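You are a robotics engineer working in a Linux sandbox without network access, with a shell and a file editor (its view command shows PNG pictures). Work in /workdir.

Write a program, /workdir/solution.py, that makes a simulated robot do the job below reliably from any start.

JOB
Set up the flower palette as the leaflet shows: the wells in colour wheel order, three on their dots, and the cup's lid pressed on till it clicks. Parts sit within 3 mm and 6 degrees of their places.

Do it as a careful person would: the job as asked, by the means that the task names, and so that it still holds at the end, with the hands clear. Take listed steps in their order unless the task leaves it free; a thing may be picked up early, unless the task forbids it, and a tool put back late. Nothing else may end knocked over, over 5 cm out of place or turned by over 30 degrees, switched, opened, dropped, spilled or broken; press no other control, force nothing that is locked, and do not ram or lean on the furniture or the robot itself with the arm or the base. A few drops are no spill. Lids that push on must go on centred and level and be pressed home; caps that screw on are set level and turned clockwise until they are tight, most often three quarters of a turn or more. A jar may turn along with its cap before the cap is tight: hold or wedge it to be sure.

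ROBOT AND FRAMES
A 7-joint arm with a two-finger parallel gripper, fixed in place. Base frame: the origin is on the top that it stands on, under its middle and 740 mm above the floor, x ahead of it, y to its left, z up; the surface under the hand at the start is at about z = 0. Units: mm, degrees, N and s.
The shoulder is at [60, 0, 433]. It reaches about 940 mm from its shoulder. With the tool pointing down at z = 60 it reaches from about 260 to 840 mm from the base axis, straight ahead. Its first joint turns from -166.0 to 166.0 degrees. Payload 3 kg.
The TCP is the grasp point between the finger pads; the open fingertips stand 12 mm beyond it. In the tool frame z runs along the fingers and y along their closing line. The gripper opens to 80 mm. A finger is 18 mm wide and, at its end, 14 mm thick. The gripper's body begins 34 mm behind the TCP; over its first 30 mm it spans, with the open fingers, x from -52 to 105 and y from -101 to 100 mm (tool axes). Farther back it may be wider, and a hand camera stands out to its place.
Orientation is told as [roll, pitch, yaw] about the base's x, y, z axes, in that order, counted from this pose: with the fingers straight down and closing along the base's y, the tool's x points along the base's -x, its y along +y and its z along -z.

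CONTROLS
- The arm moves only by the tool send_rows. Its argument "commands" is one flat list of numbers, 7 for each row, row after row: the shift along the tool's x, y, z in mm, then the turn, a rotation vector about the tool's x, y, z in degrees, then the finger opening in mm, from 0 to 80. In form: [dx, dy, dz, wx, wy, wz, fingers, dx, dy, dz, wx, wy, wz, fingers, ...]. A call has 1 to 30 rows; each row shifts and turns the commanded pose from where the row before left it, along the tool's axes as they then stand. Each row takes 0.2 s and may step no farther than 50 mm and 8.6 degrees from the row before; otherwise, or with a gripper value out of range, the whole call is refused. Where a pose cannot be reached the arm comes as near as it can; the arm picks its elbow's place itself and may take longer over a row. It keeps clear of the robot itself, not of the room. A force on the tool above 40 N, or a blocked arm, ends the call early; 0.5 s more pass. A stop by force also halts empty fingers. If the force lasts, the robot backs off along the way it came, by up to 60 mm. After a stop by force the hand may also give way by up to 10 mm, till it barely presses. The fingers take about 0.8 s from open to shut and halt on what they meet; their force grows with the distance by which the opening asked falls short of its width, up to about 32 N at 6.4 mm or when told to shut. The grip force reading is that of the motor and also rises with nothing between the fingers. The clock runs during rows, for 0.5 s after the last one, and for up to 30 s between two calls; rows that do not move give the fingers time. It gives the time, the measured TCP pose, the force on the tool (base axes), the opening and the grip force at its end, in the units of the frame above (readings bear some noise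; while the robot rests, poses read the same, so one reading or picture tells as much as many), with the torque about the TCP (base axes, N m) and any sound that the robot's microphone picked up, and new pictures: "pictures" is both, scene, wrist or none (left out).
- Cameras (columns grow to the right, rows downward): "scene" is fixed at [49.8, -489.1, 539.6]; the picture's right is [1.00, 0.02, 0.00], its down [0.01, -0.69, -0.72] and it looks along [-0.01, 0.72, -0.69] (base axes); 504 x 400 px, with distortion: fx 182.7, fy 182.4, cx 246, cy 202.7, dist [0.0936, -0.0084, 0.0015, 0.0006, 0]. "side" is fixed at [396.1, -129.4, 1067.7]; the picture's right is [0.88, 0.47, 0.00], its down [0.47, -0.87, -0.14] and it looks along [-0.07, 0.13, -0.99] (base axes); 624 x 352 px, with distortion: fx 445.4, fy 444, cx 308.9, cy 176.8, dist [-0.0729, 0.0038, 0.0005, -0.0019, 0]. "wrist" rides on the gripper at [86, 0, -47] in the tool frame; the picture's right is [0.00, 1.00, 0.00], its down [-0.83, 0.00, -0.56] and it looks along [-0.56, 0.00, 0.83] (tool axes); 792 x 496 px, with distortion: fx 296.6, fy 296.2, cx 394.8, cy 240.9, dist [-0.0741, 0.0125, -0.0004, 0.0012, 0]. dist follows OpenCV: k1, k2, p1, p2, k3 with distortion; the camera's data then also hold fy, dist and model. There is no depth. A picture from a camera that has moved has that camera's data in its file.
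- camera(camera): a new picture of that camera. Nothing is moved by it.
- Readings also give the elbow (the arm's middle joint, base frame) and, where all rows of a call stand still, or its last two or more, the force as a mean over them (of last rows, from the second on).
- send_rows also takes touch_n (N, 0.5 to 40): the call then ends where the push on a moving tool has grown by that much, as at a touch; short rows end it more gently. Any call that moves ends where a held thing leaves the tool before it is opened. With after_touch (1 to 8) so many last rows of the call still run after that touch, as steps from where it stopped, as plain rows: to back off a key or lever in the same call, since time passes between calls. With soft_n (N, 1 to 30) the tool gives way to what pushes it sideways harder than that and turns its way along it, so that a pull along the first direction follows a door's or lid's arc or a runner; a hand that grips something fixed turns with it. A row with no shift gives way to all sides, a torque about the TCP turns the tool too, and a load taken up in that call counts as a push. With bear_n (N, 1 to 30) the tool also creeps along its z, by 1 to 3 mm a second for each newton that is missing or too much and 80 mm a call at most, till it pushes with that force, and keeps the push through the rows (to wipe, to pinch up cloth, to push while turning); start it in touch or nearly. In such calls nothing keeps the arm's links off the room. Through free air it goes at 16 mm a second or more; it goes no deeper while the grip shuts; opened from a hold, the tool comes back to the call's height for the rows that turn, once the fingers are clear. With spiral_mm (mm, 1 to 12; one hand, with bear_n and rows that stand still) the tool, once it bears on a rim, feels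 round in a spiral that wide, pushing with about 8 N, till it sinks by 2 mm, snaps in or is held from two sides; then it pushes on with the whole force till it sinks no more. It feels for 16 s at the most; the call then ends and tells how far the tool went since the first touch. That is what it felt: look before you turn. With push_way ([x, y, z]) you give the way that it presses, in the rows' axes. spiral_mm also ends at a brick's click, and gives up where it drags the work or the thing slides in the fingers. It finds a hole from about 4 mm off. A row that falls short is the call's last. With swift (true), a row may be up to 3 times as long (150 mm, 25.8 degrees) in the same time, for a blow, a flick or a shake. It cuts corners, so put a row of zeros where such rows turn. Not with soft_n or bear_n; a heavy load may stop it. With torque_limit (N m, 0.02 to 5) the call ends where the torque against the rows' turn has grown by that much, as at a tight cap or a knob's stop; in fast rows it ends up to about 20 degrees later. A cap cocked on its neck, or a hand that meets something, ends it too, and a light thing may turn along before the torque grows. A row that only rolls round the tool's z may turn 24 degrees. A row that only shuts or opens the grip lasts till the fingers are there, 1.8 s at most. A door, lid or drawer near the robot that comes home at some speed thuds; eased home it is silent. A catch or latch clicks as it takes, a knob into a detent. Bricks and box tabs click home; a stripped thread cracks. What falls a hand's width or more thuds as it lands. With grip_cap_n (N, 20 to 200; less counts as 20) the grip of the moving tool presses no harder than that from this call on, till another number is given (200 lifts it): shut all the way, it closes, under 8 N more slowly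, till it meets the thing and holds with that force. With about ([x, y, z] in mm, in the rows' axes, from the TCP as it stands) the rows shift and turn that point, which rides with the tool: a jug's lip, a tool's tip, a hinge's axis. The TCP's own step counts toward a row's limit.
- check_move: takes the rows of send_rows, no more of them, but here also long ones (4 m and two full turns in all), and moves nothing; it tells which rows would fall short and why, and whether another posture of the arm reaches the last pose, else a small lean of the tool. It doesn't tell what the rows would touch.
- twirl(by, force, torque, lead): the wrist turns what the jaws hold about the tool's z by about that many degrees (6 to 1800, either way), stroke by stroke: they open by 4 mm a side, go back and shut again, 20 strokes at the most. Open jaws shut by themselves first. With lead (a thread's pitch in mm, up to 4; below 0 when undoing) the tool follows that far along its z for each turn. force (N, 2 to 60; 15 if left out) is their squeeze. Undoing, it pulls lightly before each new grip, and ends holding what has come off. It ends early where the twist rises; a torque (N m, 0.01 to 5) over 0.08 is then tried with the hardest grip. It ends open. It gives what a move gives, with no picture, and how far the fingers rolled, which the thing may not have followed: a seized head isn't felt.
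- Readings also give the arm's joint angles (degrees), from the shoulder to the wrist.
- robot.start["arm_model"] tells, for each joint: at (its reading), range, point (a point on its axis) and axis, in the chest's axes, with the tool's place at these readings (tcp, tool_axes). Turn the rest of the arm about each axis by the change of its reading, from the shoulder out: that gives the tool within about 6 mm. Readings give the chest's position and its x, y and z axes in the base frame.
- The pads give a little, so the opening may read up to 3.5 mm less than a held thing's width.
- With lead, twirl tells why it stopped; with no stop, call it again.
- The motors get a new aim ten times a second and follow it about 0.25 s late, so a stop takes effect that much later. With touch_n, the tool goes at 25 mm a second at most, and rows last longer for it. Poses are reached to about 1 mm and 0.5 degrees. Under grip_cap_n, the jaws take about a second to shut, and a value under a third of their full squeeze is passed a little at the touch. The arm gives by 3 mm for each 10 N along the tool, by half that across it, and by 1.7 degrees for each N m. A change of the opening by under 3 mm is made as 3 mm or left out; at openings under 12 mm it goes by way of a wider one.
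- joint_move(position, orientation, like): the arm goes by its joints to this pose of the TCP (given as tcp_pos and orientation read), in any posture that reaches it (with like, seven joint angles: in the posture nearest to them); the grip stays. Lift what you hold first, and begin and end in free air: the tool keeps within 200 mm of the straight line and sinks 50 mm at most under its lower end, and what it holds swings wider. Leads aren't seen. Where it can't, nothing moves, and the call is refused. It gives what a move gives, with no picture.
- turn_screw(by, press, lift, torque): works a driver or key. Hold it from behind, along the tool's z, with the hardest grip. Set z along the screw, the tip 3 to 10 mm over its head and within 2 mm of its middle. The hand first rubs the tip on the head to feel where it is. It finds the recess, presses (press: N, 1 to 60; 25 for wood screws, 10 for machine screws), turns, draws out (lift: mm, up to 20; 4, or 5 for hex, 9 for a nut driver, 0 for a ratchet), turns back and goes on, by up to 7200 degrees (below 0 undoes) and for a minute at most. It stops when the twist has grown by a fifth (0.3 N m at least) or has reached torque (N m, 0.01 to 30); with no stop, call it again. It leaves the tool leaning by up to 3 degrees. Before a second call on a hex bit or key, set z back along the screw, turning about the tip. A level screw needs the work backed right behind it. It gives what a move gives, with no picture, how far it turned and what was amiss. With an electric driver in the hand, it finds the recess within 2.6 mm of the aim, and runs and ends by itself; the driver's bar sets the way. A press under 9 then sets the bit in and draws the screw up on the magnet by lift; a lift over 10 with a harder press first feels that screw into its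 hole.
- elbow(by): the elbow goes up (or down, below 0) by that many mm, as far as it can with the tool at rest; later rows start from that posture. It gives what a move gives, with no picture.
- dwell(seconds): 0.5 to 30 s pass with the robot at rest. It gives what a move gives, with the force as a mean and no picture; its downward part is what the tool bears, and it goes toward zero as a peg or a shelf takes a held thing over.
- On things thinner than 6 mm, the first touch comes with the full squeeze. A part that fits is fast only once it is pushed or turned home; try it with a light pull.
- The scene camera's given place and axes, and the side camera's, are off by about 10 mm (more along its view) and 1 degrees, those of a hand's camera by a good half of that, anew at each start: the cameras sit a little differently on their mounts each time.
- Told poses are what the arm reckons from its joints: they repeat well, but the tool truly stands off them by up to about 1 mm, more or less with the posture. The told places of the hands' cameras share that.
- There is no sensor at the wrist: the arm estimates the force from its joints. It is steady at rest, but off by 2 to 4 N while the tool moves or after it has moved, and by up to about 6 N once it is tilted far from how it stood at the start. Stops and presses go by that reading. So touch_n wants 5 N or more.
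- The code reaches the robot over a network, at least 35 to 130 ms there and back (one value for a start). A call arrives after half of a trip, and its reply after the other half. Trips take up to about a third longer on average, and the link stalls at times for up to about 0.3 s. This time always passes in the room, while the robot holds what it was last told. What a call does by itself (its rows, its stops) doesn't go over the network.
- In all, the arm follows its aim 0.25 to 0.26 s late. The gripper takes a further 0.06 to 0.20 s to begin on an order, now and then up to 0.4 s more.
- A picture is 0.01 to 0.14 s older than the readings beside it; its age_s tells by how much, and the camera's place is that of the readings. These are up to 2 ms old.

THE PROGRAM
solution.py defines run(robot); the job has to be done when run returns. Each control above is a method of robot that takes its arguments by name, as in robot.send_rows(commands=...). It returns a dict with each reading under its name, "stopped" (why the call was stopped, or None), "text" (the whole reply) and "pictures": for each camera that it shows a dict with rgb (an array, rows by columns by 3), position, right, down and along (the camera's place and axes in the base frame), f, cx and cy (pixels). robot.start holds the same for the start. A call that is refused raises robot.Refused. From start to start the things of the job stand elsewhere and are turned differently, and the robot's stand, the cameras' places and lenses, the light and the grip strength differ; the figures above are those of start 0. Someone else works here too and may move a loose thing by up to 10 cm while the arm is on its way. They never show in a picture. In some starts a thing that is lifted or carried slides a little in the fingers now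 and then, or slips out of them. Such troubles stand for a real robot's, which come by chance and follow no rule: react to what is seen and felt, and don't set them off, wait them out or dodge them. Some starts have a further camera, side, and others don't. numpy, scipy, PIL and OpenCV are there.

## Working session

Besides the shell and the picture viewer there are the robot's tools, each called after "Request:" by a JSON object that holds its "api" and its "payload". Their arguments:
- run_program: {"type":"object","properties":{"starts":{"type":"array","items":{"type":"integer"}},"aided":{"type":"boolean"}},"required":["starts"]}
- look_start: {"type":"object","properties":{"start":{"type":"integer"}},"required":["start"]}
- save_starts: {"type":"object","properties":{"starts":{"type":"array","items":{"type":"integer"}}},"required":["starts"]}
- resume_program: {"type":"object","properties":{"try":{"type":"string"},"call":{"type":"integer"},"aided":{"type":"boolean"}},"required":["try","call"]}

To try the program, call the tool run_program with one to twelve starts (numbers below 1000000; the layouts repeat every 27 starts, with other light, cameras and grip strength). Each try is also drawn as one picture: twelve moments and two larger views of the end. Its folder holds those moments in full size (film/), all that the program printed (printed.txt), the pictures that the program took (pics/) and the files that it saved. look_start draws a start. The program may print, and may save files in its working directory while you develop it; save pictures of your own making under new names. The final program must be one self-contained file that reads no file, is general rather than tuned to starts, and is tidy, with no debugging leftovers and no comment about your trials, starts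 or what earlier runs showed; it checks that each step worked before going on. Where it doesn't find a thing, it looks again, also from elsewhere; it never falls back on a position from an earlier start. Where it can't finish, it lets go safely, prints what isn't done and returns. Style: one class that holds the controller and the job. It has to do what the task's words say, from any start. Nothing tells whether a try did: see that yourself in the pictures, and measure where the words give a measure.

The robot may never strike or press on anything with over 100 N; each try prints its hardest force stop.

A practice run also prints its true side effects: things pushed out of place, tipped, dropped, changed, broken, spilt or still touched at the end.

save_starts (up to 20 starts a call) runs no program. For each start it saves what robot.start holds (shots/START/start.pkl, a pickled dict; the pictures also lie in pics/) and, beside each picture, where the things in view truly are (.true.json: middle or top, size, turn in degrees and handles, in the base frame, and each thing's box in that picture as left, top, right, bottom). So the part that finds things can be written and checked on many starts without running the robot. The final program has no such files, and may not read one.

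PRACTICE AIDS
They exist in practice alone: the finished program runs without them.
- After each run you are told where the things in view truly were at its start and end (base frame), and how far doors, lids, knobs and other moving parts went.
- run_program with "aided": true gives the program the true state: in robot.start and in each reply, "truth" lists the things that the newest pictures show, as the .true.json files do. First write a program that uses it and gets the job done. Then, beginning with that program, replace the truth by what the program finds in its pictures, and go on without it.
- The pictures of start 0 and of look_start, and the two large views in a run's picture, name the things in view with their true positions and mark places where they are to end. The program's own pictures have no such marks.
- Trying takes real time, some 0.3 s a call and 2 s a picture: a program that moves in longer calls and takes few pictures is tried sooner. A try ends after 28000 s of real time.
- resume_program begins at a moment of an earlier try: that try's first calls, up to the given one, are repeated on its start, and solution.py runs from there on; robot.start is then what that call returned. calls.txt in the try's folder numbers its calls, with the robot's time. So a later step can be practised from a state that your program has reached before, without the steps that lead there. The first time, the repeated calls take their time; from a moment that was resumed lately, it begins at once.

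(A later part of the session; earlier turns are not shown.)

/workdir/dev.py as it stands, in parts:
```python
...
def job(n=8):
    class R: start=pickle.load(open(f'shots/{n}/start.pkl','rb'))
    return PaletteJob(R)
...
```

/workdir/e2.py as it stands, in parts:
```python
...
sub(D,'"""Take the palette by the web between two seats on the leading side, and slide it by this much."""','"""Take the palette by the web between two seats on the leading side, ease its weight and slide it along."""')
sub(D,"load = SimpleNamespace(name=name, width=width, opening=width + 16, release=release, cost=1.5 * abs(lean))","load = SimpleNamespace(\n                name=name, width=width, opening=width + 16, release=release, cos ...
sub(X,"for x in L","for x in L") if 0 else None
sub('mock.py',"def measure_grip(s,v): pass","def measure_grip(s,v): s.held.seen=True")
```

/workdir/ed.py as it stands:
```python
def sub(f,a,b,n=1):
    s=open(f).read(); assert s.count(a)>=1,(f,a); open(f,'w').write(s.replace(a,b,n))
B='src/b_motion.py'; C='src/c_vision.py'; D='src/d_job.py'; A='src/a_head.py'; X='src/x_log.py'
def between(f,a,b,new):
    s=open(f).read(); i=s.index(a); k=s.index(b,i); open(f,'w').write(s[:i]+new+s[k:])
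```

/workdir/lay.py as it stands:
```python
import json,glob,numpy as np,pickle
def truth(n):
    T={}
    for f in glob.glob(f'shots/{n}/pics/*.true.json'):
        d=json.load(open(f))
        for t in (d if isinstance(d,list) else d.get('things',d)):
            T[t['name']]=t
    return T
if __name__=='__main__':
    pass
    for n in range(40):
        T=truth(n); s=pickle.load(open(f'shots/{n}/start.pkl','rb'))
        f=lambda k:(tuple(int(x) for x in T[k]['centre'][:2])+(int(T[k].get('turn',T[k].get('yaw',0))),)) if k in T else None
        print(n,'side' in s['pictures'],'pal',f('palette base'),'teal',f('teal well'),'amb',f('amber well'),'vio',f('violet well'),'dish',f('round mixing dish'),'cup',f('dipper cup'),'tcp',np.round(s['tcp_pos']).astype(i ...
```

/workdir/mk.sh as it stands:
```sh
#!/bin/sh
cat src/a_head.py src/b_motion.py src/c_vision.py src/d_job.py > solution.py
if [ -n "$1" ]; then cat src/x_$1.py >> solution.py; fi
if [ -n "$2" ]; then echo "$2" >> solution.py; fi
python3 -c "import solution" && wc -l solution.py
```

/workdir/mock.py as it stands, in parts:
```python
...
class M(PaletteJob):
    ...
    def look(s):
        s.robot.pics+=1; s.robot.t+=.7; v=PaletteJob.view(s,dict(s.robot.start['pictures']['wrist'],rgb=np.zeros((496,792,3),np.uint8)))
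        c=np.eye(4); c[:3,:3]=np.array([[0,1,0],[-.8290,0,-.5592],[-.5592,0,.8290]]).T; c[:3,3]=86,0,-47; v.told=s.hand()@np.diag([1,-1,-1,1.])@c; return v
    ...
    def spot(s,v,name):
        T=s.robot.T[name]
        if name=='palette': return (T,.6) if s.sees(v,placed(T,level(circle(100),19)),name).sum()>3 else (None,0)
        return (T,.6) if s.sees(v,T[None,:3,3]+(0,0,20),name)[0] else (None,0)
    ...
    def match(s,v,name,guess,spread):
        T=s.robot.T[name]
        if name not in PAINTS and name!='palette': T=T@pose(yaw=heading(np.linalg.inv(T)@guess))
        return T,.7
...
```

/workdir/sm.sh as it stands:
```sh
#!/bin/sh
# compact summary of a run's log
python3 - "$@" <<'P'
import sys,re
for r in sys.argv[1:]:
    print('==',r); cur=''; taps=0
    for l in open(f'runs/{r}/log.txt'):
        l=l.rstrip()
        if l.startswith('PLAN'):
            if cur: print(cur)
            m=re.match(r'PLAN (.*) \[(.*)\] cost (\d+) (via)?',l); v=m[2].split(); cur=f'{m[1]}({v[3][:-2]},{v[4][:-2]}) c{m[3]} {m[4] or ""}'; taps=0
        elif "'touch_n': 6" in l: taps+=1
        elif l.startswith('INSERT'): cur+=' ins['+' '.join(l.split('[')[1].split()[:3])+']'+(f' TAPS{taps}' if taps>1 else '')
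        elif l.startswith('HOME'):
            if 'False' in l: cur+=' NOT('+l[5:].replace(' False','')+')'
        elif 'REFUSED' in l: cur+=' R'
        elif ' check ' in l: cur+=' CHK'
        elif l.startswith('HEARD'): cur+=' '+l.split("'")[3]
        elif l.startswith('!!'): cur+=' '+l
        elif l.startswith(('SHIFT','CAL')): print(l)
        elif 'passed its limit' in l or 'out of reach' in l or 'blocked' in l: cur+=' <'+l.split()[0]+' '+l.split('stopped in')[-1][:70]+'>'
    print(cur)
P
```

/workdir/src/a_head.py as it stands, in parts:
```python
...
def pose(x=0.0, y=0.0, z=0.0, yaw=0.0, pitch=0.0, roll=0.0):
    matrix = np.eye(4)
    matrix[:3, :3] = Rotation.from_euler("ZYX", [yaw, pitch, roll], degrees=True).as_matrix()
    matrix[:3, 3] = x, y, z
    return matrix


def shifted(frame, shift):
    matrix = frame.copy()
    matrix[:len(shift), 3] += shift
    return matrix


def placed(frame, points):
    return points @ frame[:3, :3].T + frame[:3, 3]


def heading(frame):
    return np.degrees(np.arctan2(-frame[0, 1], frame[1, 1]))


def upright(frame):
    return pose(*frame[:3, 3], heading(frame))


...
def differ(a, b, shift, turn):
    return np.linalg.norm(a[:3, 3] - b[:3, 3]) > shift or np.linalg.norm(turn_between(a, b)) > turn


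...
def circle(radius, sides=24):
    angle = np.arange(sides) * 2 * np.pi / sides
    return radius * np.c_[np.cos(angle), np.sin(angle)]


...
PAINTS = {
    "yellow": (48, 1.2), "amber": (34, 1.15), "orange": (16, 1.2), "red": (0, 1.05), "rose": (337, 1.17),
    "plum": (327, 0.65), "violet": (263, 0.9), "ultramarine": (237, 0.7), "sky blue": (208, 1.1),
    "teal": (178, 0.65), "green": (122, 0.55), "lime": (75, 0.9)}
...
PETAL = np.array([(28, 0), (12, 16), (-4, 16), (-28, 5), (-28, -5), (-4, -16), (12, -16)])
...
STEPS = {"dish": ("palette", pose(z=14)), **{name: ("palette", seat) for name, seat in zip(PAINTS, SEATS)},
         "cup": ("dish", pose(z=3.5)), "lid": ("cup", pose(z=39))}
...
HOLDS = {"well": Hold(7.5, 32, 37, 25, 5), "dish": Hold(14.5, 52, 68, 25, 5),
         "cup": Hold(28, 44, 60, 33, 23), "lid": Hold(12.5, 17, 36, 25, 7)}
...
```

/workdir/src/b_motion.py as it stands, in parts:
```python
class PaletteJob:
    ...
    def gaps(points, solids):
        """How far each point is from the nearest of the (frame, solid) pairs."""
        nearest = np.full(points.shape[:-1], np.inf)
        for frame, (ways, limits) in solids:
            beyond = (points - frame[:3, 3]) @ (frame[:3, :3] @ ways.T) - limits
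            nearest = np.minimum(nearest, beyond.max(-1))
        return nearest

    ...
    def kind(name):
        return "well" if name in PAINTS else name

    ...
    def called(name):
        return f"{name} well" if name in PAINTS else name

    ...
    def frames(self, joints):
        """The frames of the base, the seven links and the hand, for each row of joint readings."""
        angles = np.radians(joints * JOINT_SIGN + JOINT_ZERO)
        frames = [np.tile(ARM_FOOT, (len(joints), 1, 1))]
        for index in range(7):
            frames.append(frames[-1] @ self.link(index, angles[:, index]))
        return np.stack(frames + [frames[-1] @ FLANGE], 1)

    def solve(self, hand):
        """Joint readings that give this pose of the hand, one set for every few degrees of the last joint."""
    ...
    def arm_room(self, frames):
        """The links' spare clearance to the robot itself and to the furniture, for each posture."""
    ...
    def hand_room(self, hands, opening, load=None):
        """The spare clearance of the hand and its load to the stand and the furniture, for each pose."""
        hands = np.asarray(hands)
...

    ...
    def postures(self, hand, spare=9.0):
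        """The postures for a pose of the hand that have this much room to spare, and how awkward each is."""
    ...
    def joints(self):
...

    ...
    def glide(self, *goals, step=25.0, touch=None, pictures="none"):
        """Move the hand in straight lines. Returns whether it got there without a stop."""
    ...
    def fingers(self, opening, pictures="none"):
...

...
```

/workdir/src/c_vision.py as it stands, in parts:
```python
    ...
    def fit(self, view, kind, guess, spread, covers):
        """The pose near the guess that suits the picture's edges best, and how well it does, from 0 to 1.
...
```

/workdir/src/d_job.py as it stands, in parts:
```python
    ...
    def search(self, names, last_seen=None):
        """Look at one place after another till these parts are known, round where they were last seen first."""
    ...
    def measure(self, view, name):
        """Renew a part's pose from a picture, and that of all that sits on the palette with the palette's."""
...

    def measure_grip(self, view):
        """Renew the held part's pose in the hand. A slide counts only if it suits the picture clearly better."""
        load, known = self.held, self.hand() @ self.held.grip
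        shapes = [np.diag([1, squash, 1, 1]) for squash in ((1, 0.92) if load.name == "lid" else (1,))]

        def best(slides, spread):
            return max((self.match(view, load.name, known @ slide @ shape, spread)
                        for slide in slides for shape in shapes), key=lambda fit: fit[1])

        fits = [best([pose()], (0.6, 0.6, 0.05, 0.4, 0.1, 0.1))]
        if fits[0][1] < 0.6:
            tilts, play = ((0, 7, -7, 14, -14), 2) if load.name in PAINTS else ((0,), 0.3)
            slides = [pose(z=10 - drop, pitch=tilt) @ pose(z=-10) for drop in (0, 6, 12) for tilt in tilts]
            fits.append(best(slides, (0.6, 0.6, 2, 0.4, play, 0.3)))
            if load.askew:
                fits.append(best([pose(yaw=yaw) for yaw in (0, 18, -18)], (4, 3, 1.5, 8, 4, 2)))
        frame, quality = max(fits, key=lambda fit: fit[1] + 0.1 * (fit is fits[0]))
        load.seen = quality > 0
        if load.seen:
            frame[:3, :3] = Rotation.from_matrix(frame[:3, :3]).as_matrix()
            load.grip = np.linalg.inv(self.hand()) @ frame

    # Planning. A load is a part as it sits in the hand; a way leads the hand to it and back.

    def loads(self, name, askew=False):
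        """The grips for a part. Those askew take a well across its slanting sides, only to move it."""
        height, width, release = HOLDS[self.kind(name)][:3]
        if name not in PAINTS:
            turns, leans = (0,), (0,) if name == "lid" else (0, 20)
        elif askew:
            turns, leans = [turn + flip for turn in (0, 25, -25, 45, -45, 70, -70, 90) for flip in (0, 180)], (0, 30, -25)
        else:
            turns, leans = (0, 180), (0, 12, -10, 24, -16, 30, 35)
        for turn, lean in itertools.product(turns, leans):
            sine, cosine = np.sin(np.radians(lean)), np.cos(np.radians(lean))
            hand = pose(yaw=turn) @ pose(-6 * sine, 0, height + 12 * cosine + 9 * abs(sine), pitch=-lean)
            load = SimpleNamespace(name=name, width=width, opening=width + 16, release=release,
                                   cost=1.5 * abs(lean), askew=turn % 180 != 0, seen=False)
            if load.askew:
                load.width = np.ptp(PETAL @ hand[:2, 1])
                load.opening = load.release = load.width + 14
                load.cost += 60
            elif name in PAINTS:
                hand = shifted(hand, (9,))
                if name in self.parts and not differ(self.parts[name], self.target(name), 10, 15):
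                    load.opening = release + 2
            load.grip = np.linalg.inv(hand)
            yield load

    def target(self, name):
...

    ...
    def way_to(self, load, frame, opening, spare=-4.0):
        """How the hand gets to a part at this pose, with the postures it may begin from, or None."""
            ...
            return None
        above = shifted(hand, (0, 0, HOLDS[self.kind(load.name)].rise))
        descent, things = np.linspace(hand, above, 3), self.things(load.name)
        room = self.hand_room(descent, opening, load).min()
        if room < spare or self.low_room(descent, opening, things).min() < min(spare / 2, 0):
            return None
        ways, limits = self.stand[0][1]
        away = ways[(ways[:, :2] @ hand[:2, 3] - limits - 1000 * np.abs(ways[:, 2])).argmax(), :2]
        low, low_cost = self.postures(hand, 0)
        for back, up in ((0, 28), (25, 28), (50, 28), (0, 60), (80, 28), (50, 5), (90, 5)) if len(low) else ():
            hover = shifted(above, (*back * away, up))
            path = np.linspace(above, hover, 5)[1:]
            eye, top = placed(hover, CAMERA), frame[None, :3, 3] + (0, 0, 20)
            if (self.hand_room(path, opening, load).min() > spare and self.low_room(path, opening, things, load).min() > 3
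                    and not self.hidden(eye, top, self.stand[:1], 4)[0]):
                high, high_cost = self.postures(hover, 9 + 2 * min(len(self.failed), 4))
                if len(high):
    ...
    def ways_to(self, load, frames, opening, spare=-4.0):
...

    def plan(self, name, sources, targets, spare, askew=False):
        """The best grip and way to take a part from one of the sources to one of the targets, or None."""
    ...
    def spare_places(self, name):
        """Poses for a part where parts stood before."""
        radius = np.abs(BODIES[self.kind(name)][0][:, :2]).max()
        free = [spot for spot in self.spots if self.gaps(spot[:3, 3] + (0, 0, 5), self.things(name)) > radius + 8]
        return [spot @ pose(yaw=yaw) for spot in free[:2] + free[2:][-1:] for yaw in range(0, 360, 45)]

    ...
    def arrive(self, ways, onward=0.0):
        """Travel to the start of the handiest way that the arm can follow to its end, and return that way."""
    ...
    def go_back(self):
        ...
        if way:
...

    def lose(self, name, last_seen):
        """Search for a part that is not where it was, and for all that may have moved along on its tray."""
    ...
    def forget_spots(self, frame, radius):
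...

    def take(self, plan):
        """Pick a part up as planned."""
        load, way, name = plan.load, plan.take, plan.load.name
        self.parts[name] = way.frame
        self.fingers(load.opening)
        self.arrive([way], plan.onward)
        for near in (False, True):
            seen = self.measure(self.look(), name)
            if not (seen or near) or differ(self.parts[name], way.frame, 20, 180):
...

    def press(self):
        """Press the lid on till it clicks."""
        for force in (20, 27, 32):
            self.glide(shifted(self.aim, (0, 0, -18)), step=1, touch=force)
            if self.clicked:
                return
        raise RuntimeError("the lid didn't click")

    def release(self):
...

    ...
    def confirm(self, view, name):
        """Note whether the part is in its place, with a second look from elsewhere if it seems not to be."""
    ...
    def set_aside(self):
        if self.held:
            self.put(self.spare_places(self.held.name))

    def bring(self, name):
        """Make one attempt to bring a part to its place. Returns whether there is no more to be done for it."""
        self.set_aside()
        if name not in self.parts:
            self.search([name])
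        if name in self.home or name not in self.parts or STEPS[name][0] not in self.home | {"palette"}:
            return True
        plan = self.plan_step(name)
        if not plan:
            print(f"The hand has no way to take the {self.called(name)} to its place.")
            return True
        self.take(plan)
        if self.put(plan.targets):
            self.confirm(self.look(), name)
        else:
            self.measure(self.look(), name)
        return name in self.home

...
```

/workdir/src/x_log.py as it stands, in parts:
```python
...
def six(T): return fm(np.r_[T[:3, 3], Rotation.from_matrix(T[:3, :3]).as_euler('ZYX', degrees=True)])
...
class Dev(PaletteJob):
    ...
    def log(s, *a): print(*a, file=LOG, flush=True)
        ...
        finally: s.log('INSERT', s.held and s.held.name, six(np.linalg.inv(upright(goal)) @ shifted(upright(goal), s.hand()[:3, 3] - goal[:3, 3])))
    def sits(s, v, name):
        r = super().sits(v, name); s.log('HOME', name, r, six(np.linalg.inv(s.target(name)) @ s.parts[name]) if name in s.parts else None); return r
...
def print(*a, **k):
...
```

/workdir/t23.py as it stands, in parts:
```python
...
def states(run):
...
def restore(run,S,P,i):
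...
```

```bash
cd /workdir; awk '/PLAN sky blue/{f++} f>=1&&f<=2' runs/028_start21/log.txt | grep -v "q0.00" | cut -c1-200 | head -75; echo; grep -n -B6 -A4 "limit" runs/028_start20/log.txt | cut -c1-260
```

```text
PLAN sky blue [9.0 0.0 19.5 0.0 0.0 0.0] cost 155  0.4s
  350 s t471.5 [206.4 379.5 85.1] F [1 1 0] w48.3 q [82 29 -8 149 19 4 -89]   
  351 j t473.3 [310.3 535.7 73.7] F [-1 1 2] w48.3 q [65 44 -0 113 0 23 -127]   
  353 s t474.2 [310.2 535.5 74.3] F [-0 1 2] w48.3 q [65 44 -0 113 0 22 -126] {'pictures': 'wrist'}  
    spot sky blue [310.7 559.0 3.6 8.3 0.0 -0.0] q0.72
  354 j t476.2 [300.5 532.5 206.7] F [-1 2 0] w48.3 q [64 24 2 127 -5 20 -170]   
  355 s t476.9 [300.6 532.7 206.5] F [-1 2 0] w48.3 q [64 24 2 127 -5 20 -170] {'pictures': 'wrist'}  
    spot yellow [299.3 604.5 2.5 -12.1 0.0 -0.0] q0.78
    spot sky blue [310.7 559.1 4.2 8.6 -0.0 -0.0] q0.75
    spot lime [386.2 604.7 2.8 -4.9 -0.0 0.0] q0.81
  356 j t478.9 [391.0 532.8 206.1] F [-1 0 2] w48.3 q [58 29 1 116 -13 27 -135]   
  357 s t479.7 [390.7 533.0 206.3] F [-1 0 2] w48.3 q [58 29 1 116 -13 27 -135] {'pictures': 'wrist'}  
  358 j t481.0 [300.0 623.3 206.8] F [0 0 2] w48.3 q [66 34 3 108 -10 29 -153]   
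  359 s t481.8 [300.2 623.1 206.6] F [-0 0 2] w48.3 q [66 34 3 108 -10 29 -153] {'pictures': 'wrist'}  
  360 j t483.4 [211.3 532.5 207.6] F [2 2 1] w48.3 q [67 20 6 134 -6 17 -176]   
  361 s t484.2 [211.2 532.4 207.2] F [2 2 1] w48.3 q [67 20 6 133 -6 17 -176] {'pictures': 'wrist'}  
  362 j t485.8 [300.5 443.1 207.0] F [-1 1 1] w48.3 q [60 14 0 142 -14 14 -146]   
  363 s t486.6 [300.6 443.1 206.9] F [-1 1 1] w48.3 q [60 14 0 142 -14 14 -146] {'pictures': 'wrist'}  
    spot green [92.5 574.9 -0.8 -3.5 0.0 0.0] q0.65
!! A step didn't work: the sky blue well was not where it had been.
PLAN sky blue [1.8 1.8 22.2 45.0 25.0 0.0] cost 252 via 3.7s
  364 s t491.4 [300.5 443.1 206.8] F [-1 1 1] w57.3 q [60 14 0 142 -14 14 -146]   
  365 j t493.9 [312.6 561.0 78.9] F [3 1 2] w57.3 q [59 56 7 83 -2 65 -168]   
  367 s t494.8 [312.6 561.0 79.0] F [3 1 2] w57.3 q [59 56 7 83 -2 65 -168] {'pictures': 'wrist'}  
    match sky blue q0.58 d [-1.0 -1.3 -0.7 -1.3 0.7 -0.4] tilt 0 err [-1.0 -2.3 -0.5 -0.7]
  368 s t496.0 [311.4 559.9 50.7] F [1 0 2] w57.3 q [59 60 7 82 -2 64 -167]   
  369 s t496.8 [311.3 559.7 50.7] F [1 0 2] w57.3 q [59 60 7 82 -2 63 -167] {'pictures': 'wrist'}  
    match sky blue q0.55 d [-0.3 -0.8 -0.1 -1.2 0.6 -0.5] tilt 0 err [-1.3 -3.1 -0.6 -1.9]
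  370 s t497.7 [311.3 559.7 50.7] F [1 0 3] w57.3 q [58 60 7 82 -2 63 -167]   
  371 s t499.7 [311.6 559.5 25.9] F [3 0 3] w57.3 q [58 63 8 79 -2 62 -167] {'touch_n': 7}  
  372 s t501.4 [310.9 559.0 25.9] F [3 1 2] w35.2 q [58 63 8 80 -2 62 -167]   
  373 s t503.1 [310.9 559.1 78.9] F [2 -0 0] w35.2 q [58 56 7 84 -1 65 -167]   
  374 s t503.9 [310.9 559.2 78.9] F [2 -0 -0] w35.2 q [58 56 7 84 -1 65 -167] {'pictures': 'wrist'}  
    match sky blue q0.34 d [1.0 0.9 1.5 0.2 -0.1 0.6] tilt 0 err [3.4 2.3 0.8 -17.4]
    match sky blue q0.38 d [0.4 -0.6 1.3 -0.0 2.8 0.0] tilt 0 err [4.0 0.8 0.8 -17.6]
    match sky blue q0.40 d [-0.4 0.7 -3.1 0.0 -0.5 -0.2] tilt 0 err [5.2 2.3 -3.5 -17.6]
    match sky blue q0.44 d [0.2 -0.1 1.4 -0.0 2.8 -0.0] tilt 0 err [4.8 1.4 -4.9 -17.6]
    match sky blue q0.33 d [1.0 -1.2 2.1 -0.1 1.9 0.3] tilt 0 err [5.5 0.4 -10.0 -17.6]
    match sky blue q0.43 d [-1.1 -1.5 1.5 9.1 -0.2 1.2] tilt 0 err [1.6 -0.3 0.8 -8.4]
    match sky blue q0.42 d [4.8 0.1 1.4 0.3 -0.6 1.7] tilt 0 err [7.2 0.4 0.8 -35.2]
    grip [4.6 1.8 26.5 49.6 32.6 9.4] true-in-hand [0.6 1.1 -12.9] tilt 0
!! A step didn't work: the sky blue well has slid in the fingers.
  375 j t506.4 [365.4 338.6 80.3] F [3 1 -0] w35.2 q [42 38 5 121 -5 49 -177]   
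  376 j t508.0 [353.5 170.9 81.7] F [2 -0 0] w35.2 q [32 29 0 142 -11 39 -183]   
  377 j t509.3 [317.5 57.4 83.3] F [3 1 1] w35.2 q [11 25 3 153 -18 36 -193]   
  379 s t510.2 [317.6 57.2 83.5] F [3 1 1] w35.2 q [11 25 3 153 -17 36 -193] {'pictures': 'wrist'}  
    match sky blue q0.36 d [0.5 0.2 -0.0 0.3 -0.0 -0.0] tilt 11 err [2.5 0.7 -0.0 -17.0]
    match sky blue q0.44 d [-0.3 -0.3 -0.3 0.3 2.1 0.1] tilt 11 err [1.7 0.3 -0.3 -17.0]
    match sky blue q0.43 d [0.9 -0.2 3.6 -0.4 1.2 0.2] tilt 11 err [3.7 0.4 3.8 -17.7]
    match sky blue q0.50 d [0.8 -0.1 -3.1 -0.3 1.7 0.2] tilt 11 err [6.0 0.3 -2.5 -17.5]
    match sky blue q0.45 d [0.2 -1.4 1.3 0.4 -2.3 0.1] tilt 11 err [3.2 -0.9 -4.6 -16.9]
    match sky blue q0.45 d [0.5 -1.0 3.3 0.2 2.1 0.2] tilt 11 err [4.1 -0.5 -2.3 -17.1]
    match sky blue q0.34 d [-0.1 0.4 3.0 -0.3 -0.7 0.0] tilt 11 err [3.7 1.0 -8.8 -17.6]
    match sky blue q0.38 d [1.0 4.2 0.4 1.4 2.0 2.9] tilt 11 err [3.1 4.7 0.4 -16.0]
    match sky blue q0.45 d [-6.9 0.6 0.3 -6.1 2.5 -1.6] tilt 11 err [-4.8 -0.7 0.3 -5.3]
    match sky blue q0.34 d [-0.5 1.1 -0.1 -7.6 2.9 0.7] tilt 11 err [1.9 1.8 -0.1 -43.0]
    grip [6.8 2.1 28.2 57.0 40.1 21.5] true-in-hand [0.5 1.3 -12.5] tilt 11
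!! A step didn't work: the way to the sky blue well's place has changed.
  380 j t512.2 [188.7 -1.4 85.9] F [4 0 -0] w35.2 q [-18 24 8 168 4 33 -200]   
  382 s t513.1 [188.9 -1.4 85.8] F [4 0 -0] w35.2 q [-18 24 8 167 4 33 -200] {'pictures': 'wrist'}  
    match sky blue q0.47 d [0.5 0.2 -0.8 -0.2 -0.4 -0.0] tilt 23 err [3.1 -1.6 1.8 -17.1]
    match sky blue q0.40 d [-0.6 0.5 0.3 -0.0 -1.4 0.1] tilt 23 err [1.6 0.1 3.0 -16.9]
    match sky blue q0.47 d [0.7 -0.4 -0.9 -0.2 0.7 0.2] tilt 23 err [3.8 -3.1 1.8 -17.0]
    match sky blue q0.41 d [-0.2 0.0 -2.7 -0.2 -1.6 0.4] tilt 23 err [4.7 -3.4 0.2 -16.9]
    match sky blue q0.52 d [-0.9 0.2 -0.0 0.1 -2.5 0.3] tilt 23 err [2.1 -0.6 -3.5 -16.7]
    match sky blue q0.36 d [0.7 -1.0 -0.3 -0.3 0.6 0.3] tilt 23 err [1.5 -1.7 -3.7 -17.1]
    match sky blue q0.50 d [0.0 -0.8 -0.1 0.1 4.0 0.5] tilt 23 err [3.0 -2.8 -3.5 -16.7]
    match sky blue q0.40 d [-0.2 -0.1 -1.7 0.0 -0.9 0.3] tilt 23 err [4.5 -3.3 -4.8 -16.8]
    match sky blue q0.44 d [-0.4 -1.0 0.9 0.4 2.3 0.1] tilt 23 err [1.6 -1.9 -8.5 -16.5]
    match sky blue q0.38 d [0.8 -0.6 -2.3 -0.0 1.6 0.3] tilt 23 err [4.9 -4.4 -11.1 -16.8]
    match sky blue q0.40 d [-0.4 -0.9 -0.9 7.2 -0.8 -0.2] tilt 23 err [1.7 -1.8 1.7 -9.7]
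    match sky blue q0.36 d [3.8 -3.0 -2.4 1.0 -0.2 -0.6] tilt 23 err [4.8 -5.7 0.2 2.1]
    match sky blue q0.44 d [-0.1 1.0 -0.8 1.9 -0.2 0.2] tilt 23 err [3.4 -0.8 1.7 -32.9]
    grip [9.2 2.0 33.9 58.6 41.8 24.1] true-in-hand [-0.1 1.8 -13.1] tilt 23
  383 s t514.4 [190.1 -3.5 63.1] F [2 1 1] w35.2 q [-22 32 9 163 -0 32 -198]   

383-    match orange q0.00 d [-0.3 0.1 0.1 0.5 2.5 -0.0] tilt 0 err [-0.3 -1.6 -10.3 0.6]
384-    grip [8.7 0.3 19.2 -179.7 -0.2 -0.1] true-in-hand [8.5 0.3 -10.5] tilt 0
385-    match palette q0.36 d [-0.0 -0.1 1.0 -0.5 -0.1 0.6] tilt 0 err [-0.0 0.6 1.0 -0.3]
386-    goal [362.0 -105.6 33.4]
387-  128 s t172.2 [362.1 -106.3 57.4] F [2 1 -0] w31.1 q [-20 32 1 161 1 -13 84]   
388-  129 s t173.6 [362.0 -106.1 43.6] F [0 0 -0] w31.1 q [-20 35 1 159 1 -15 84] {'touch_n': 9}  
389:  130 s t176.0 [362.4 -105.7 34.0] F [1 1 0] w31.1 q [-20 38 1 158 1 -16 84] {'touch_n': 6} stopped in row 9: the force on the tool passed its limit at 40 N (the readings are from after the stop) 
390-INSERT orange [0.0 -0.4 0.6 -0.0 0.0 0.0]
391-  131 s t177.0 [362.3 -105.7 33.9] F [0 1 0] w37.1 q [-20 38 1 158 1 -16 84]   
392-  132 s t178.8 [361.5 -105.6 85.9] F [1 0 -1] w37.1 q [-20 25 1 164 2 -8 84]   
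393-  133 s t179.7 [361.5 -105.7 85.7] F [1 0 -1] w37.1 q [-20 25 1 164 2 -8 84] {'pictures': 'wrist'}  
```

```bash
cd /workdir; cat > t40.py <<'P'
exec(open('dev.py').read())
import re
j=job(0); ok=[]; bad=[]
for f in sorted(glob.glob('runs/0[23]*_start*/log.txt')):
    L=open(f).read().split('\n')
    for i,l in enumerate(L):
        m=re.search(r'\] w[\d.]+ q \[(.*?)\]',l)
        if m and ("'touch_n': 6" in l or "'touch_n': 7" in l):
            q=np.array([[float(x) for x in m[1].split()]]); ok.append((j.arm_room(j.frames(q))[0],f[5:-8],l.split()[0],q[0]))
        if ' check would' in l:
            m=re.search(r'\] w[\d.]+ q \[(.*?)\]',L[i-1])
            if m:
                q=np.array([[float(x) for x in m[1].split()]]); H=j.frames(q)[0,-1]; lo=shifted(H,(0,0,-53)); J=j.solve(lo)
                if len(J):
                    k=np.abs(J-q).max(1).argmin(); bad.append((f[5:-8],l.split()[0],round(j.arm_room(j.frames(J[k][None]))[0],1),round(j.hand_room([lo],40)[0],1),J[k].round(),l.split('(')[1][:60]))
ok.sort(key=lambda x:x[0])
for o in ok[:22]: print(round(o[0],1),*o[1:])
print(len(ok),sum(o[0]<8 for o in ok),sum(o[0]<12 for o in ok))
seen={}
for b in bad:
    seen[b[0]]=seen.get(b[0],0)+1
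    if seen[b[0]]<5: print(*b)
P
python3 t40.py
```

```text
7.5 027_start16 344 [-69.  37.  -0. 165.   3.   8.  -2.]
7.9 020_start10 318 [-22.  37.  -0. 162. -34.  17.  18.]
7.9 028_start21 415 [ -24.   45.   14.  160.  -86.   14. -101.]
8.0 028_start21 119 [ -51.   44.   20.  161.  -93.   28. -117.]
8.8 027_start21 70 [ -58.   46.   25.  161.  -94.   33. -117.]
9.5 028_start25 210 [ 32.  44. -18. 159. 150.  24.  41.]
10.5 028_start25 74 [ 41.  41. -11. 157. 157.  18.  58.]
10.6 028_start62 310 [ -20.   44.   11.  153. -132.    2.  -24.]
10.8 024_start13 66 [-61.  37.  -5. 165. -18.   2.   8.]
13.1 020_start2 187 [-107.   37.  -10.  149.  109.   42.   -6.]
13.1 024_start12 381 [-70.  37.   0. 162.  38.  13. -23.]
13.3 027_start23 159 [ 23.  40. -19. 155. 138.  18. -12.]
13.6 024_start4 228 [-76.  36.  -1. 152. 110.  38. -13.]
14.3 024_start19 245 [ -25.   35.    9.  159. -110.   43.   19.]
14.5 028_start21 387 [ -31.   38.   13.  158.   -9.   38. -194.]
15.0 024_start14 228 [ 84.  46.  -7. 120. -76.  30. -26.]
15.0 024_start14 280 [  4.  43. -23. 162.   4.   9. -31.]
15.0 020_start10 307 [ 56.  38.  -7. 158. -15. -17. -55.]
15.0 020_start9 294 [ 23.  40.  -4. 146. -20.  -6. -56.]
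15.0 024_start19 103 [-112.   40.   -1.  152.   -4.  -12.  -68.]
15.0 027_start23 325 [ 15.  38.  10. 158.  21. -17. -60.]
15.0 020_start6 261 [ 20.  38.  -6. 159. -12. -17. -80.]
1050 4 9
027_start21 323 16.3 21.6 [ 19.  38.   5. 160.  38.  19. -14.] row 2: the arm would meet the robot's body; short by 4.0 mm 
027_start21 325 15.2 22.9 [  7.  38.   9. 161.  20.  16.  -2.] row 2: the arm would meet the robot's body; short by 4.0 mm 
027_start21 327 17.6 24.9 [ -5.  39.  13. 161.  -9.  15.  19.] row 2: the arm would meet the robot's body; short by 3.0 mm 
027_start21 329 18.9 24.8 [-24.  43.  19. 159. -44.  21.  43.] row 2: the arm would meet the robot's body; short by 3.0 mm 
028_start21 398 19.0 27.4 [  4.  38.  10. 161.  13.  14.   4.] row 2: the arm would meet the robot's body; short by 4.0 mm 
028_start21 400 17.2 26.9 [ 14.  38.   6. 159.  33.  18. -11.] row 2: the arm would meet the robot's body; short by 4.0 mm 
028_start21 402 18.2 24.9 [ 18.  37.   5. 159.  39.  18. -14.] row 2: the arm would meet the robot's body; short by 3.0 mm 
028_start21 404 15.0 20.0 [ 40.  39.  -9. 157.  61.  29. -29.] row 2: the arm would meet the robot's body; short by 3.0 mm 
028_start62 227 26.3 42.2 [  5.  35.   3. 161.  16.  19.  -5.] row 2: the arm would meet the robot's body; short by 9.0 mm 
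028_start62 229 28.5 45.4 [  9.  34.   1. 161.  21.  20.  -8.] row 2: the arm would meet the robot's body; short by 11.0 mm
028_start62 232 26.8 44.2 [ -9.  35.   8. 162. -10.  19.  13.] row 2: the arm would meet the robot's body; short by 9.0 mm 
028_start62 234 24.0 41.5 [-32.  40.  20. 159. -44.  25.  37.] row 2: the arm would meet the robot's body; short by 9.0 mm 
```

```bash
cd /workdir; python3 - <<'P'
from ed import *
between(D,'    def measure_grip(self, view):','    # Planning.','''    def measure_grip(self, view):
        """Renew the held part's pose in the hand. A slide counts only if it suits the picture clearly better."""
        load, known = self.held, self.hand() @ self.held.grip
        shapes = [np.diag([1, squash, 1, 1]) for squash in ((1, 0.92) if load.name == "lid" else (1,))]

        def best(slides, spread):
            return max((self.match(view, load.name, known @ slide @ shape, spread)
                        for slide in slides for shape in shapes), key=lambda fit: fit[1])

        frame, quality = best([pose()], (0.6, 0.6, 0.05, 0.4, 0.1, 0.1))
        if quality < 0.6:
            tilts, play = ((0, 7, -7, 14, -14), 2) if load.name in PAINTS else ((0,), 0.3)
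            slides = [pose(z=10 - drop, pitch=tilt) @ pose(z=-10) for drop in (0, 6, 12) for tilt in tilts]
            slid, rival = best(slides, (0.6, 0.6, 2, 0.4, play, 0.3))
            if rival > quality + 0.1:
                frame, quality = slid, rival
        if quality:
            frame[:3, :3] = Rotation.from_matrix(frame[:3, :3]).as_matrix()
            load.grip = np.linalg.inv(self.hand()) @ frame

''')
sub(D,'''            load = SimpleNamespace(name=name, width=width, opening=width + 16, release=release,
                                   cost=1.5 * abs(lean), askew=turn % 180 != 0, seen=False)
            if load.askew:''','''            load = SimpleNamespace(name=name, width=width, opening=width + 16, release=release, cost=1.5 * abs(lean))
            if turn % 180:''')
sub(D,"self.postures(hand, 0)","self.postures(hand, 5 + spare / 2)")
sub(D,'''        return [spot @ pose(yaw=yaw) for spot in free[:2]''','''        free = [spot for spot in free if self.gaps(spot[:3, 3] + (0, 0, 85), self.stand[:1]) > 110] or free
        return [spot @ pose(yaw=yaw) for spot in free[:2]''')
sub(D,'"""Poses for a part where parts stood before."""','"""Poses for a part where parts stood before, clear of the stand if may be."""')
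between(D,'    def take(self, plan):','    def press(self):','''    def draw_near(self, way):
        self.way_back = [way.hover]
        near = self.glide(way.above, step=5, touch=10)
        self.way_back = [way.above, way.hover] if near else self.way_back
        return near

    def sight(self, load, way):
        """The way to a part as a new picture shows it."""
        name = load.name
        seen = self.measure(self.look(), name)
        if not seen and differ(self.aim, way.above, 3, 180) or differ(self.parts[name], way.frame, 20, 180):
            self.lose(name, way.frame)
            raise RuntimeError(f"the {self.called(name)} was not where it had been")
        if name not in PAINTS:
            self.parts[name] = pose(*self.parts[name][:3, 3], heading(way.frame))
        frame = upright(self.parts[name])
        fresh = None if differ(frame, way.frame, 15, 12) else self.way_to(load, frame, load.opening)
        if not fresh:
            raise RuntimeError(f"the {self.called(name)} stands differently than it seemed")
        return fresh

    def take(self, plan):
        """Pick a part up as planned."""
        load, name = plan.load, plan.load.name
        self.parts[name] = plan.take.frame
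        self.fingers(load.opening)
        way = self.sight(load, self.arrive([plan.take], plan.onward))
        if self.draw_near(way):
            way = self.sight(load, way)
            self.glide(way.above, step=12)
            if not self.glide(way.hand, step=4, touch=7):
                self.glide(shifted(self.aim, (0, 0, 1.5)))
        if self.hand()[2, 3] > way.hand[2, 3] + 6:
            self.failed.append(self.joints())
            self.lose(name, way.frame)
            raise RuntimeError(f"the fingers met something above the {self.called(name)}")
        self.fingers(0)
        if not 0.55 * load.width < self.reply["grip_width"] < load.width + 6:
            self.fingers(load.opening)
            raise RuntimeError(f"the fingers missed the {self.called(name)}")
        load.grip = shifted(load.grip, placed(np.linalg.inv(self.hand()), way.hand[:3, 3]) * (1, 0, 1))
        load.width, self.held = self.reply["grip_width"], load
        if way.frame[2, 3] < 8:
            self.spots.append(way.frame)
        self.go_back()

    def check_lift(self):
        """Make sure that the part hangs in the fingers as it was taken."""
        taken = self.hand() @ self.held.grip
        self.measure_grip(self.look())
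        lifted = self.hand() @ self.held.grip
        if taken[2, 3] - lifted[2, 3] > 5 or lifted[2, 2] < np.cos(np.radians(9)):
            raise RuntimeError(f"the {self.called(self.held.name)} has slid in the fingers")

    def line_up(self, way):
        """The way to the held part's place as a new picture shows the part and what it goes on."""
        load, name, view = self.held, self.held.name, self.look()
        support = STEPS[name][0]
        self.measure_grip(view)
        if not self.measure(view, support) and differ(self.aim, way.above, 3, 180):
            self.lose(support, self.parts[support])
            raise RuntimeError(f"the {support} was not where it had been")
        frame = self.target(name) if name in PAINTS else pose(*self.target(name)[:3, 3], heading(way.frame))
        fresh = self.way_to(load, frame, load.release)
        if not fresh or differ(fresh.hand, way.hand, 15, 12):
            raise RuntimeError(f"the way to the {self.called(name)}'s place has changed")
        return fresh

    def lower(self, way, gap):
        """Bring the held part down to this gap over its goal, and return the goal less the arm's lag."""
        if not self.draw_near(way) or not self.glide(shifted(way.hand, (0, 0, gap)), step=4, touch=9):
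            raise RuntimeError("something is in the way below the hand")
        return shifted(way.hand, 0.6 * (self.aim - self.hand())[:2, 3])

    def set_down(self, places):
        """Set the held part down at one of these spare places."""
        name, way = self.held.name, self.arrive(self.ways_to(self.held, places, self.held.release))
        self.forget_spots(way.frame, 10)
        self.glide(shifted(self.lower(way, 16), (0, 0, -5)), step=1.5, touch=6)
        self.release()
        self.go_back()
        self.measure(self.look(), name)

    def put(self, targets):
        """Put the held part in its place, at one of these poses."""
        load = self.held
        way = self.line_up(self.arrive(self.ways_to(load, targets, load.release)))
        if self.draw_near(way):
            way = self.line_up(way)
        self.insert(self.lower(way, 5 + HOLDS[self.kind(load.name)].depth))
        if load.name == "lid":
            self.press()
        self.release()
        self.go_back()

    def insert(self, goal):
        """Lower the held part till it bears. Where it stops on the rim of its seat, feel round for the way in."""
        taps = []
        for radius, count, onward in ((0, 1, False), (1.6, 6, False), (1.2, 5, True), (3, 10, False), (1.2, 5, True)):
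            for aside in circle(radius, count) + (min(taps)[1:] if onward else 0):
                rim = max(taps)[0] if taps else 0
                if taps:
                    self.glide(shifted(self.aim, (0, 0, 4)), shifted(goal, (*aside, rim + 4)))
                touched = not self.glide(shifted(goal, (*aside, -3.5)), step=1.5, touch=6)
                taps.append((self.hand()[2, 3] - goal[2, 3], *aside))
                if not touched or taps[-1][0] < max(3.6, rim - 3.5):
                    return
        raise RuntimeError(f"the {self.called(self.held.name)} doesn't go into its seat")

''')
sub(D,"self.put(self.spare_places(self.held.name))","self.set_down(self.spare_places(self.held.name))")
sub(D,'''        if self.put(plan.targets):
            self.confirm(self.look(), name)
        else:
            self.measure(self.look(), name)
''','''        if differ(plan.targets[0], self.target(name), 20, 180):
            self.set_down(plan.targets)
        else:
            self.check_lift()
            self.put(plan.targets)
            self.confirm(self.look(), name)
''')
P
cat > t41.py <<'P'
exec(open('t23.py').read().split("if __name__")[0])
run='028_start21'; S,P=states(run); j,v=restore(run,S,P,len(S)-1)
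del j.parts['sky blue']
for leans in ((0,30,-25),(-30,),(-35,),(-18,),(38,)):
  print(leans)
  for x in (150,160,170,180):
    row=''
    for yaw in range(0,180,15):
        F=pose(x,3,4,yaw); n=0
        for turn in [t+f for t in (0,25,-25,45,-45,70,-70,90) for f in (0,180)]:
          for lean in leans:
            sine,cosine=np.sin(np.radians(lean)),np.cos(np.radians(lean))
            hand=pose(yaw=turn)@pose(-6*sine,0,7.5+12*cosine+9*abs(sine),pitch=-lean)
            w=np.ptp(PETAL@hand[:2,1])
            if turn%180==0: hand=shifted(hand,(9,))
            n+=bool(j.way_to(SimpleNamespace(name='sky blue',grip=np.linalg.inv(hand)),F,w+14,-1.5))
        row+='%d '%n
    print(' ',x,row)
P
python3 t41.py
```

```text
(0, 30, -25)
  150 0 0 0 0 0 0 0 0 0 0 0 0 
  160 0 0 0 0 0 0 0 0 0 0 0 0 
  170 0 0 0 0 0 0 0 0 0 0 0 0 
  180 0 2 2 0 2 2 0 1 2 0 1 1 
(-30,)
  150 0 0 0 0 0 0 0 0 0 0 0 0 
  160 0 0 0 0 0 0 0 0 0 0 0 0 
  170 1 1 0 0 0 0 0 0 0 0 0 0 
  180 1 2 2 1 2 2 1 2 2 1 2 1 
(-35,)
  150 0 0 0 0 0 0 0 0 0 0 0 0 
  160 1 0 0 0 0 0 0 0 0 0 0 0 
  170 1 2 1 1 1 1 1 1 1 1 1 1 
  180 1 2 2 1 2 2 1 2 2 1 2 1 
(-18,)
  150 0 0 0 0 0 0 0 0 0 0 0 0 
  160 0 0 0 0 0 0 0 0 0 0 0 0 
  170 0 0 0 0 0 0 0 0 0 0 0 0 
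  180 1 1 0 0 0 0 0 0 0 0 0 0 
(38,)
  150 0 0 0 0 0 0 0 0 0 0 0 0 
  160 0 0 0 0 0 0 0 0 0 0 0 0 
  170 0 0 0 0 0 0 0 0 0 0 0 0 
  180 0 0 0 0 0 0 0 0 0 0 0 0 
```

```bash
cd /workdir; python3 - <<'P'
from ed import *
sub(D,'''            turns, leans = [turn + flip for turn in (0, 25, -25, 45, -45, 70, -70, 90) for flip in (0, 180)], (0, 30, -25)
''','''            turns = [turn + flip for turn in (0, 25, -25, 45, -45, 70, -70, 90) for flip in (0, 180)]
            leans = (0, 30, -25, -33)
''')
sub(D,'''            load = SimpleNamespace(name=name, width=width, opening=width + 16, release=release, cost=1.5 * abs(lean))
''','''            load = SimpleNamespace(name=name, width=width, opening=width + 16, release=release,
                                   cost=1.5 * abs(lean) + 80 * (lean < -30))
''')
sub(D,'''    def draw_near(self, way):
        self.way_back = [way.hover]
        near = self.glide(way.above, step=5, touch=10)
        self.way_back = [way.above, way.hover] if near else self.way_back
        return near
''','''    def draw_near(self, way):
        """Follow a way to just above its end. Returns whether nothing was met."""
        self.way_back = [way.hover]
        if not self.glide(way.above, step=5, touch=10):
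            return False
        self.way_back = [way.above, way.hover]
        return True
''')
sub(X,'''    def sits(s, v, name):''','''    def set_down(s, p): n = s.held.name; super().set_down(p); s.log('DOWN', n, six(s.parts[n]))
    def sits(s, v, name):''')
s=open('sm.sh').read().replace("        elif l.startswith('HOME'):","        elif l.startswith('DOWN'): cur+=' down'; taps=0\n        elif l.startswith('HOME'):"); open('sm.sh','w').write(s)
P
./mk.sh log; cat mock.py
```

```text
1343 solution.py
import os; os.environ['OMP_NUM_THREADS']=os.environ['OPENBLAS_NUM_THREADS']='1'
exec(open('dev.py').read())
from lay import truth
N={'dish':'round mixing dish','cup':'dipper cup','lid':'dipper lid','palette':'palette base',**{n:n+' well' for n in PAINTS}}
class Rob:
    class Refused(Exception): pass
    def __init__(s,n):
        s.start=pickle.load(open(f'shots/{n}/start.pkl','rb')); T=truth(n)
        s.T={k:pose(*T[v]['centre'][:2],T[v]['foot_top_z'][0],T[v]['yaw']+90) for k,v in N.items()}; s.P0=s.T['palette'].copy()
        s.q=np.array(s.start['joint angles'],float); s.w=80; s.held=None; s.t=0; s.calls=0; s.pics=0; s.notes=[]
    def rep(s,stopped=None):
        s.calls+=1
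        if s.held: s.T[s.held]=s.H@s.G
        return dict(tcp_pos=s.H[:3,3].copy(),orientation=Rotation.from_matrix((s.H@pose(yaw=180))[:3,:3]).as_euler('xyz',degrees=True),grip_width=s.w,stopped=stopped,text='',heard='snap' if s.held=='lid' and stopped else None,t=s.t,**{'joint angles':s.q})
    def follow(s,c):
        H,q=s.H.copy(),s.q
        for r in np.reshape(c,(-1,7)):
            if np.abs(r[:6]).max()<1e-9: continue
            D=np.eye(4); D[:3,3]=r[:3]*(1,-1,-1); D[:3,:3]=Rotation.from_rotvec(r[3:6]*(1,-1,-1),degrees=True).as_matrix(); H=H@D
            if np.abs(r[:3]).max()<5: continue
            J=s.j.solve(H)
            if len(J): J=J[s.j.arm_room(s.j.frames(J))>-3]
            if not len(J) or np.abs(J-q).max(1).min()>25: return H,None
            q=J[np.abs(J-q).max(1).argmin()]
        return H,q
    def check_move(s,commands): s.calls+=1; return dict(text='ok' if s.follow(commands)[1] is not None else 'fall short')
    def send_rows(s,commands,pictures=None,touch_n=None,**k):
        assert 0<len(commands)<=210,len(commands)
        H0=s.H; s.H,q=s.follow(commands); s.t+=.2*len(commands)/7+.5; stop=None
        if q is None: s.notes.append('unreach')
        else: s.q=q
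        w=commands[-1]
        if w==0 and s.w>20 and not s.held:
            n=min(s.T,key=lambda n:np.linalg.norm(s.T[n][:3,3]+(0,0,s.j.kind(n) in HOLDS and HOLDS[s.j.kind(n)][0]+12 or 500)-s.H[:3,3]))
            if np.linalg.norm(s.T[n][:2,3]-s.H[:2,3])<20 and s.H[2,3]<60: s.held=n; s.G=np.linalg.inv(s.H)@s.T[n]; s.w=HOLDS[s.j.kind(n)][1]
            else: s.w=0
        elif w>0:
            if s.held:
                s.T[s.held]=upright(s.T[s.held]); s.held=None
            s.w=w
        if s.held and touch_n:
            tg=s.j.target(s.held); c=(s.H@s.G)[:3,3]; z=tg[2,3] if np.linalg.norm(c[:2]-tg[:2,3])<5 else 4
            if c[2]<z: s.H=shifted(s.H,(0,0,z-c[2])); stop="on the row's line"
        if s.w in (0,17.8) and not s.held and s.H[2,3]<32 and np.linalg.norm(s.H[:2,3]-s.T['palette'][:2,3])<140:
            d=(s.H-H0)[:2,3]; s.w=17.8; L=np.linalg.norm(d)
            if L>4.5: s.T['palette']=shifted(s.T['palette'],d*(1-4.5/L)); s.notes.append('shift%.0f'%np.linalg.norm(s.T['palette'][:2,3]-s.P0[:2,3]))
        return s.rep(stop)
    def joint_move(s,position,orientation,like):
        s.t+=.8+np.abs(s.q-like).max()/43; s.q=np.array(like); s.H=s.j.frames(s.q[None])[0,-1]; return s.rep()
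class M(PaletteJob):
    def view(s,p): return None
    def look(s):
        s.robot.pics+=1; s.robot.t+=.7; v=PaletteJob.view(s,dict(s.robot.start['pictures']['wrist'],rgb=np.zeros((496,792,3),np.uint8)))
        c=np.eye(4); c[:3,:3]=np.array([[0,1,0],[-.8290,0,-.5592],[-.5592,0,.8290]]).T; c[:3,3]=86,0,-47; v.told=s.hand()@np.diag([1,-1,-1,1.])@c; return v
    def sees(s,v,p,name,far=450):
        e=s.eye(v); return s.inside(v,s.project(v,p),12)&(placed(np.linalg.inv(e),p)[:,2]>0)&~s.hidden(e[:3,3],p,s.covers(v,name),3)&(np.linalg.norm(p-e[:3,3],axis=1)<far)
    def dots(s,v): return (s.robot.T['palette'],None) if s.sees(v,placed(s.robot.T['palette'],DOT_PLACES),'palette',700).all() else None
    def calibrate(s,x): s.robot.notes.append('cal%d'%len(x)); s.parts['palette']=s.robot.T['palette']
    def colours(s,*a): return np.ones((3,3))
    def leaflet_foot(s,v): return s.robot.P0@pose(FOOT)
    def bare(s,v,p): L=placed(np.linalg.inv(s.robot.P0),p); return (np.abs(L[:,1])<170)
    def spot(s,v,name):
        T=s.robot.T[name]
        if name=='palette': return (T,.6) if s.sees(v,placed(T,level(circle(100),19)),name).sum()>3 else (None,0)
        return (T,.6) if s.sees(v,T[None,:3,3]+(0,0,20),name)[0] else (None,0)
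    def measure_grip(s,v): s.held.seen=True
    def match(s,v,name,guess,spread):
        T=s.robot.T[name]
        if name not in PAINTS and name!='palette': T=T@pose(yaw=heading(np.linalg.inv(T)@guess))
        return T,.7
    def plan_step(s,name):
        p=super().plan_step(name)
        if not p: return p
        H=np.linalg.inv(p.load.grip)
        if len(p.targets)>1 and name in PAINTS or differ(p.targets[0],s.target(name),1,180): s.robot.notes.append(f'{name}:via({heading(H):.0f},{np.degrees(np.arcsin(H[2,0])):.0f})')
        return p
FOOT=160
if __name__=='__main__':
  for n in map(int,sys.argv[1:]):
    r=Rob(n); j=M(r); r.j=j; r.H=j.hand(); t=time.time(); print('==',n,flush=True)
    j.work(); print('  t',int(r.t),'calls',r.calls,'pics',r.pics,'cpu',int(time.time()-t),r.notes,flush=True)
```

```bash
cd /workdir; (python3 mock.py $(seq 0 13) > m_a.txt 2>&1 & python3 mock.py $(seq 14 26) > m_b.txt 2>&1; wait); cat m_a.txt m_b.txt | grep -v "^The palette is set" | tr '\n' ' ' | sed 's/== /\n/g' | cut -c1-260
```

```text
0   t 490 calls 310 pics 125 cpu 14 ['cal6'] 
1   t 564 calls 361 pics 126 cpu 15 ['cal6', 'amber:via(-0,0)'] 
2 A step didn't work: the arm can't get there.   t 516 calls 330 pics 126 cpu 14 ['cal6'] 
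3   t 501 calls 320 pics 125 cpu 14 ['cal6'] 
4   t 564 calls 360 pics 127 cpu 17 ['cal6', 'shift17', 'amber:via(180,30)'] 
5   t 506 calls 326 pics 125 cpu 14 ['cal6', 'amber:via(155,30)'] 
6   t 529 calls 340 pics 131 cpu 16 ['cal6', 'amber:via(155,30)', 'violet:via(-45,0)'] 
7   t 522 calls 332 pics 125 cpu 16 ['cal6', 'amber:via(180,30)', 'unreach'] 
8   t 590 calls 368 pics 134 cpu 25 ['cal6', 'shift9', 'green:via(155,30)'] 
9   t 469 calls 300 pics 122 cpu 12 ['cal6'] 
10   t 550 calls 358 pics 130 cpu 17 ['cal6', 'shift13', 'amber:via(180,30)', 'violet:via(135,30)'] 
11   t 480 calls 304 pics 123 cpu 12 ['cal6'] 
12   t 504 calls 322 pics 126 cpu 14 ['cal6', 'teal:via(135,30)'] 
13   t 524 calls 337 pics 129 cpu 15 ['cal6', 'amber:via(180,30)', 'violet:via(135,30)'] 
14   t 491 calls 312 pics 122 cpu 13 ['cal6', 'unreach'] 
15   t 503 calls 324 pics 124 cpu 13 ['cal6', 'shift13', 'unreach', 'unreach'] 
16   t 525 calls 336 pics 128 cpu 16 ['cal6', 'amber:via(135,30)', 'teal:via(155,30)'] 
17 A step didn't work: the arm can't get there.   t 542 calls 349 pics 128 cpu 15 ['cal6', 'shift25'] 
18   t 539 calls 342 pics 128 cpu 16 ['cal6', 'shift13', 'amber:via(110,30)', 'unreach'] 
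19   t 528 calls 340 pics 125 cpu 17 ['cal6', 'shift25', 'unreach'] 
20   t 540 calls 345 pics 128 cpu 16 ['cal6', 'amber:via(180,30)', 'violet:via(135,30)'] 
21   t 588 calls 375 pics 131 cpu 17 ['cal6', 'amber:via(-0,-25)', 'unreach', 'violet:via(-0,-25)', 'unreach', 'teal:via(-0,-25)'] 
22 A step didn't work: the arm can't get there.   t 549 calls 356 pics 126 cpu 15 ['cal6'] 
23   t 497 calls 312 pics 122 cpu 14 ['cal6'] 
24   t 486 calls 310 pics 125 cpu 12 ['cal6', 'shift9', 'unreach'] 
25   t 537 calls 346 pics 125 cpu 14 ['cal6', 'amber:via(-0,-25)'] 
26   t 522 calls 331 pics 125 cpu 13 ['cal6', 'shift25', 'unreach'] 
```

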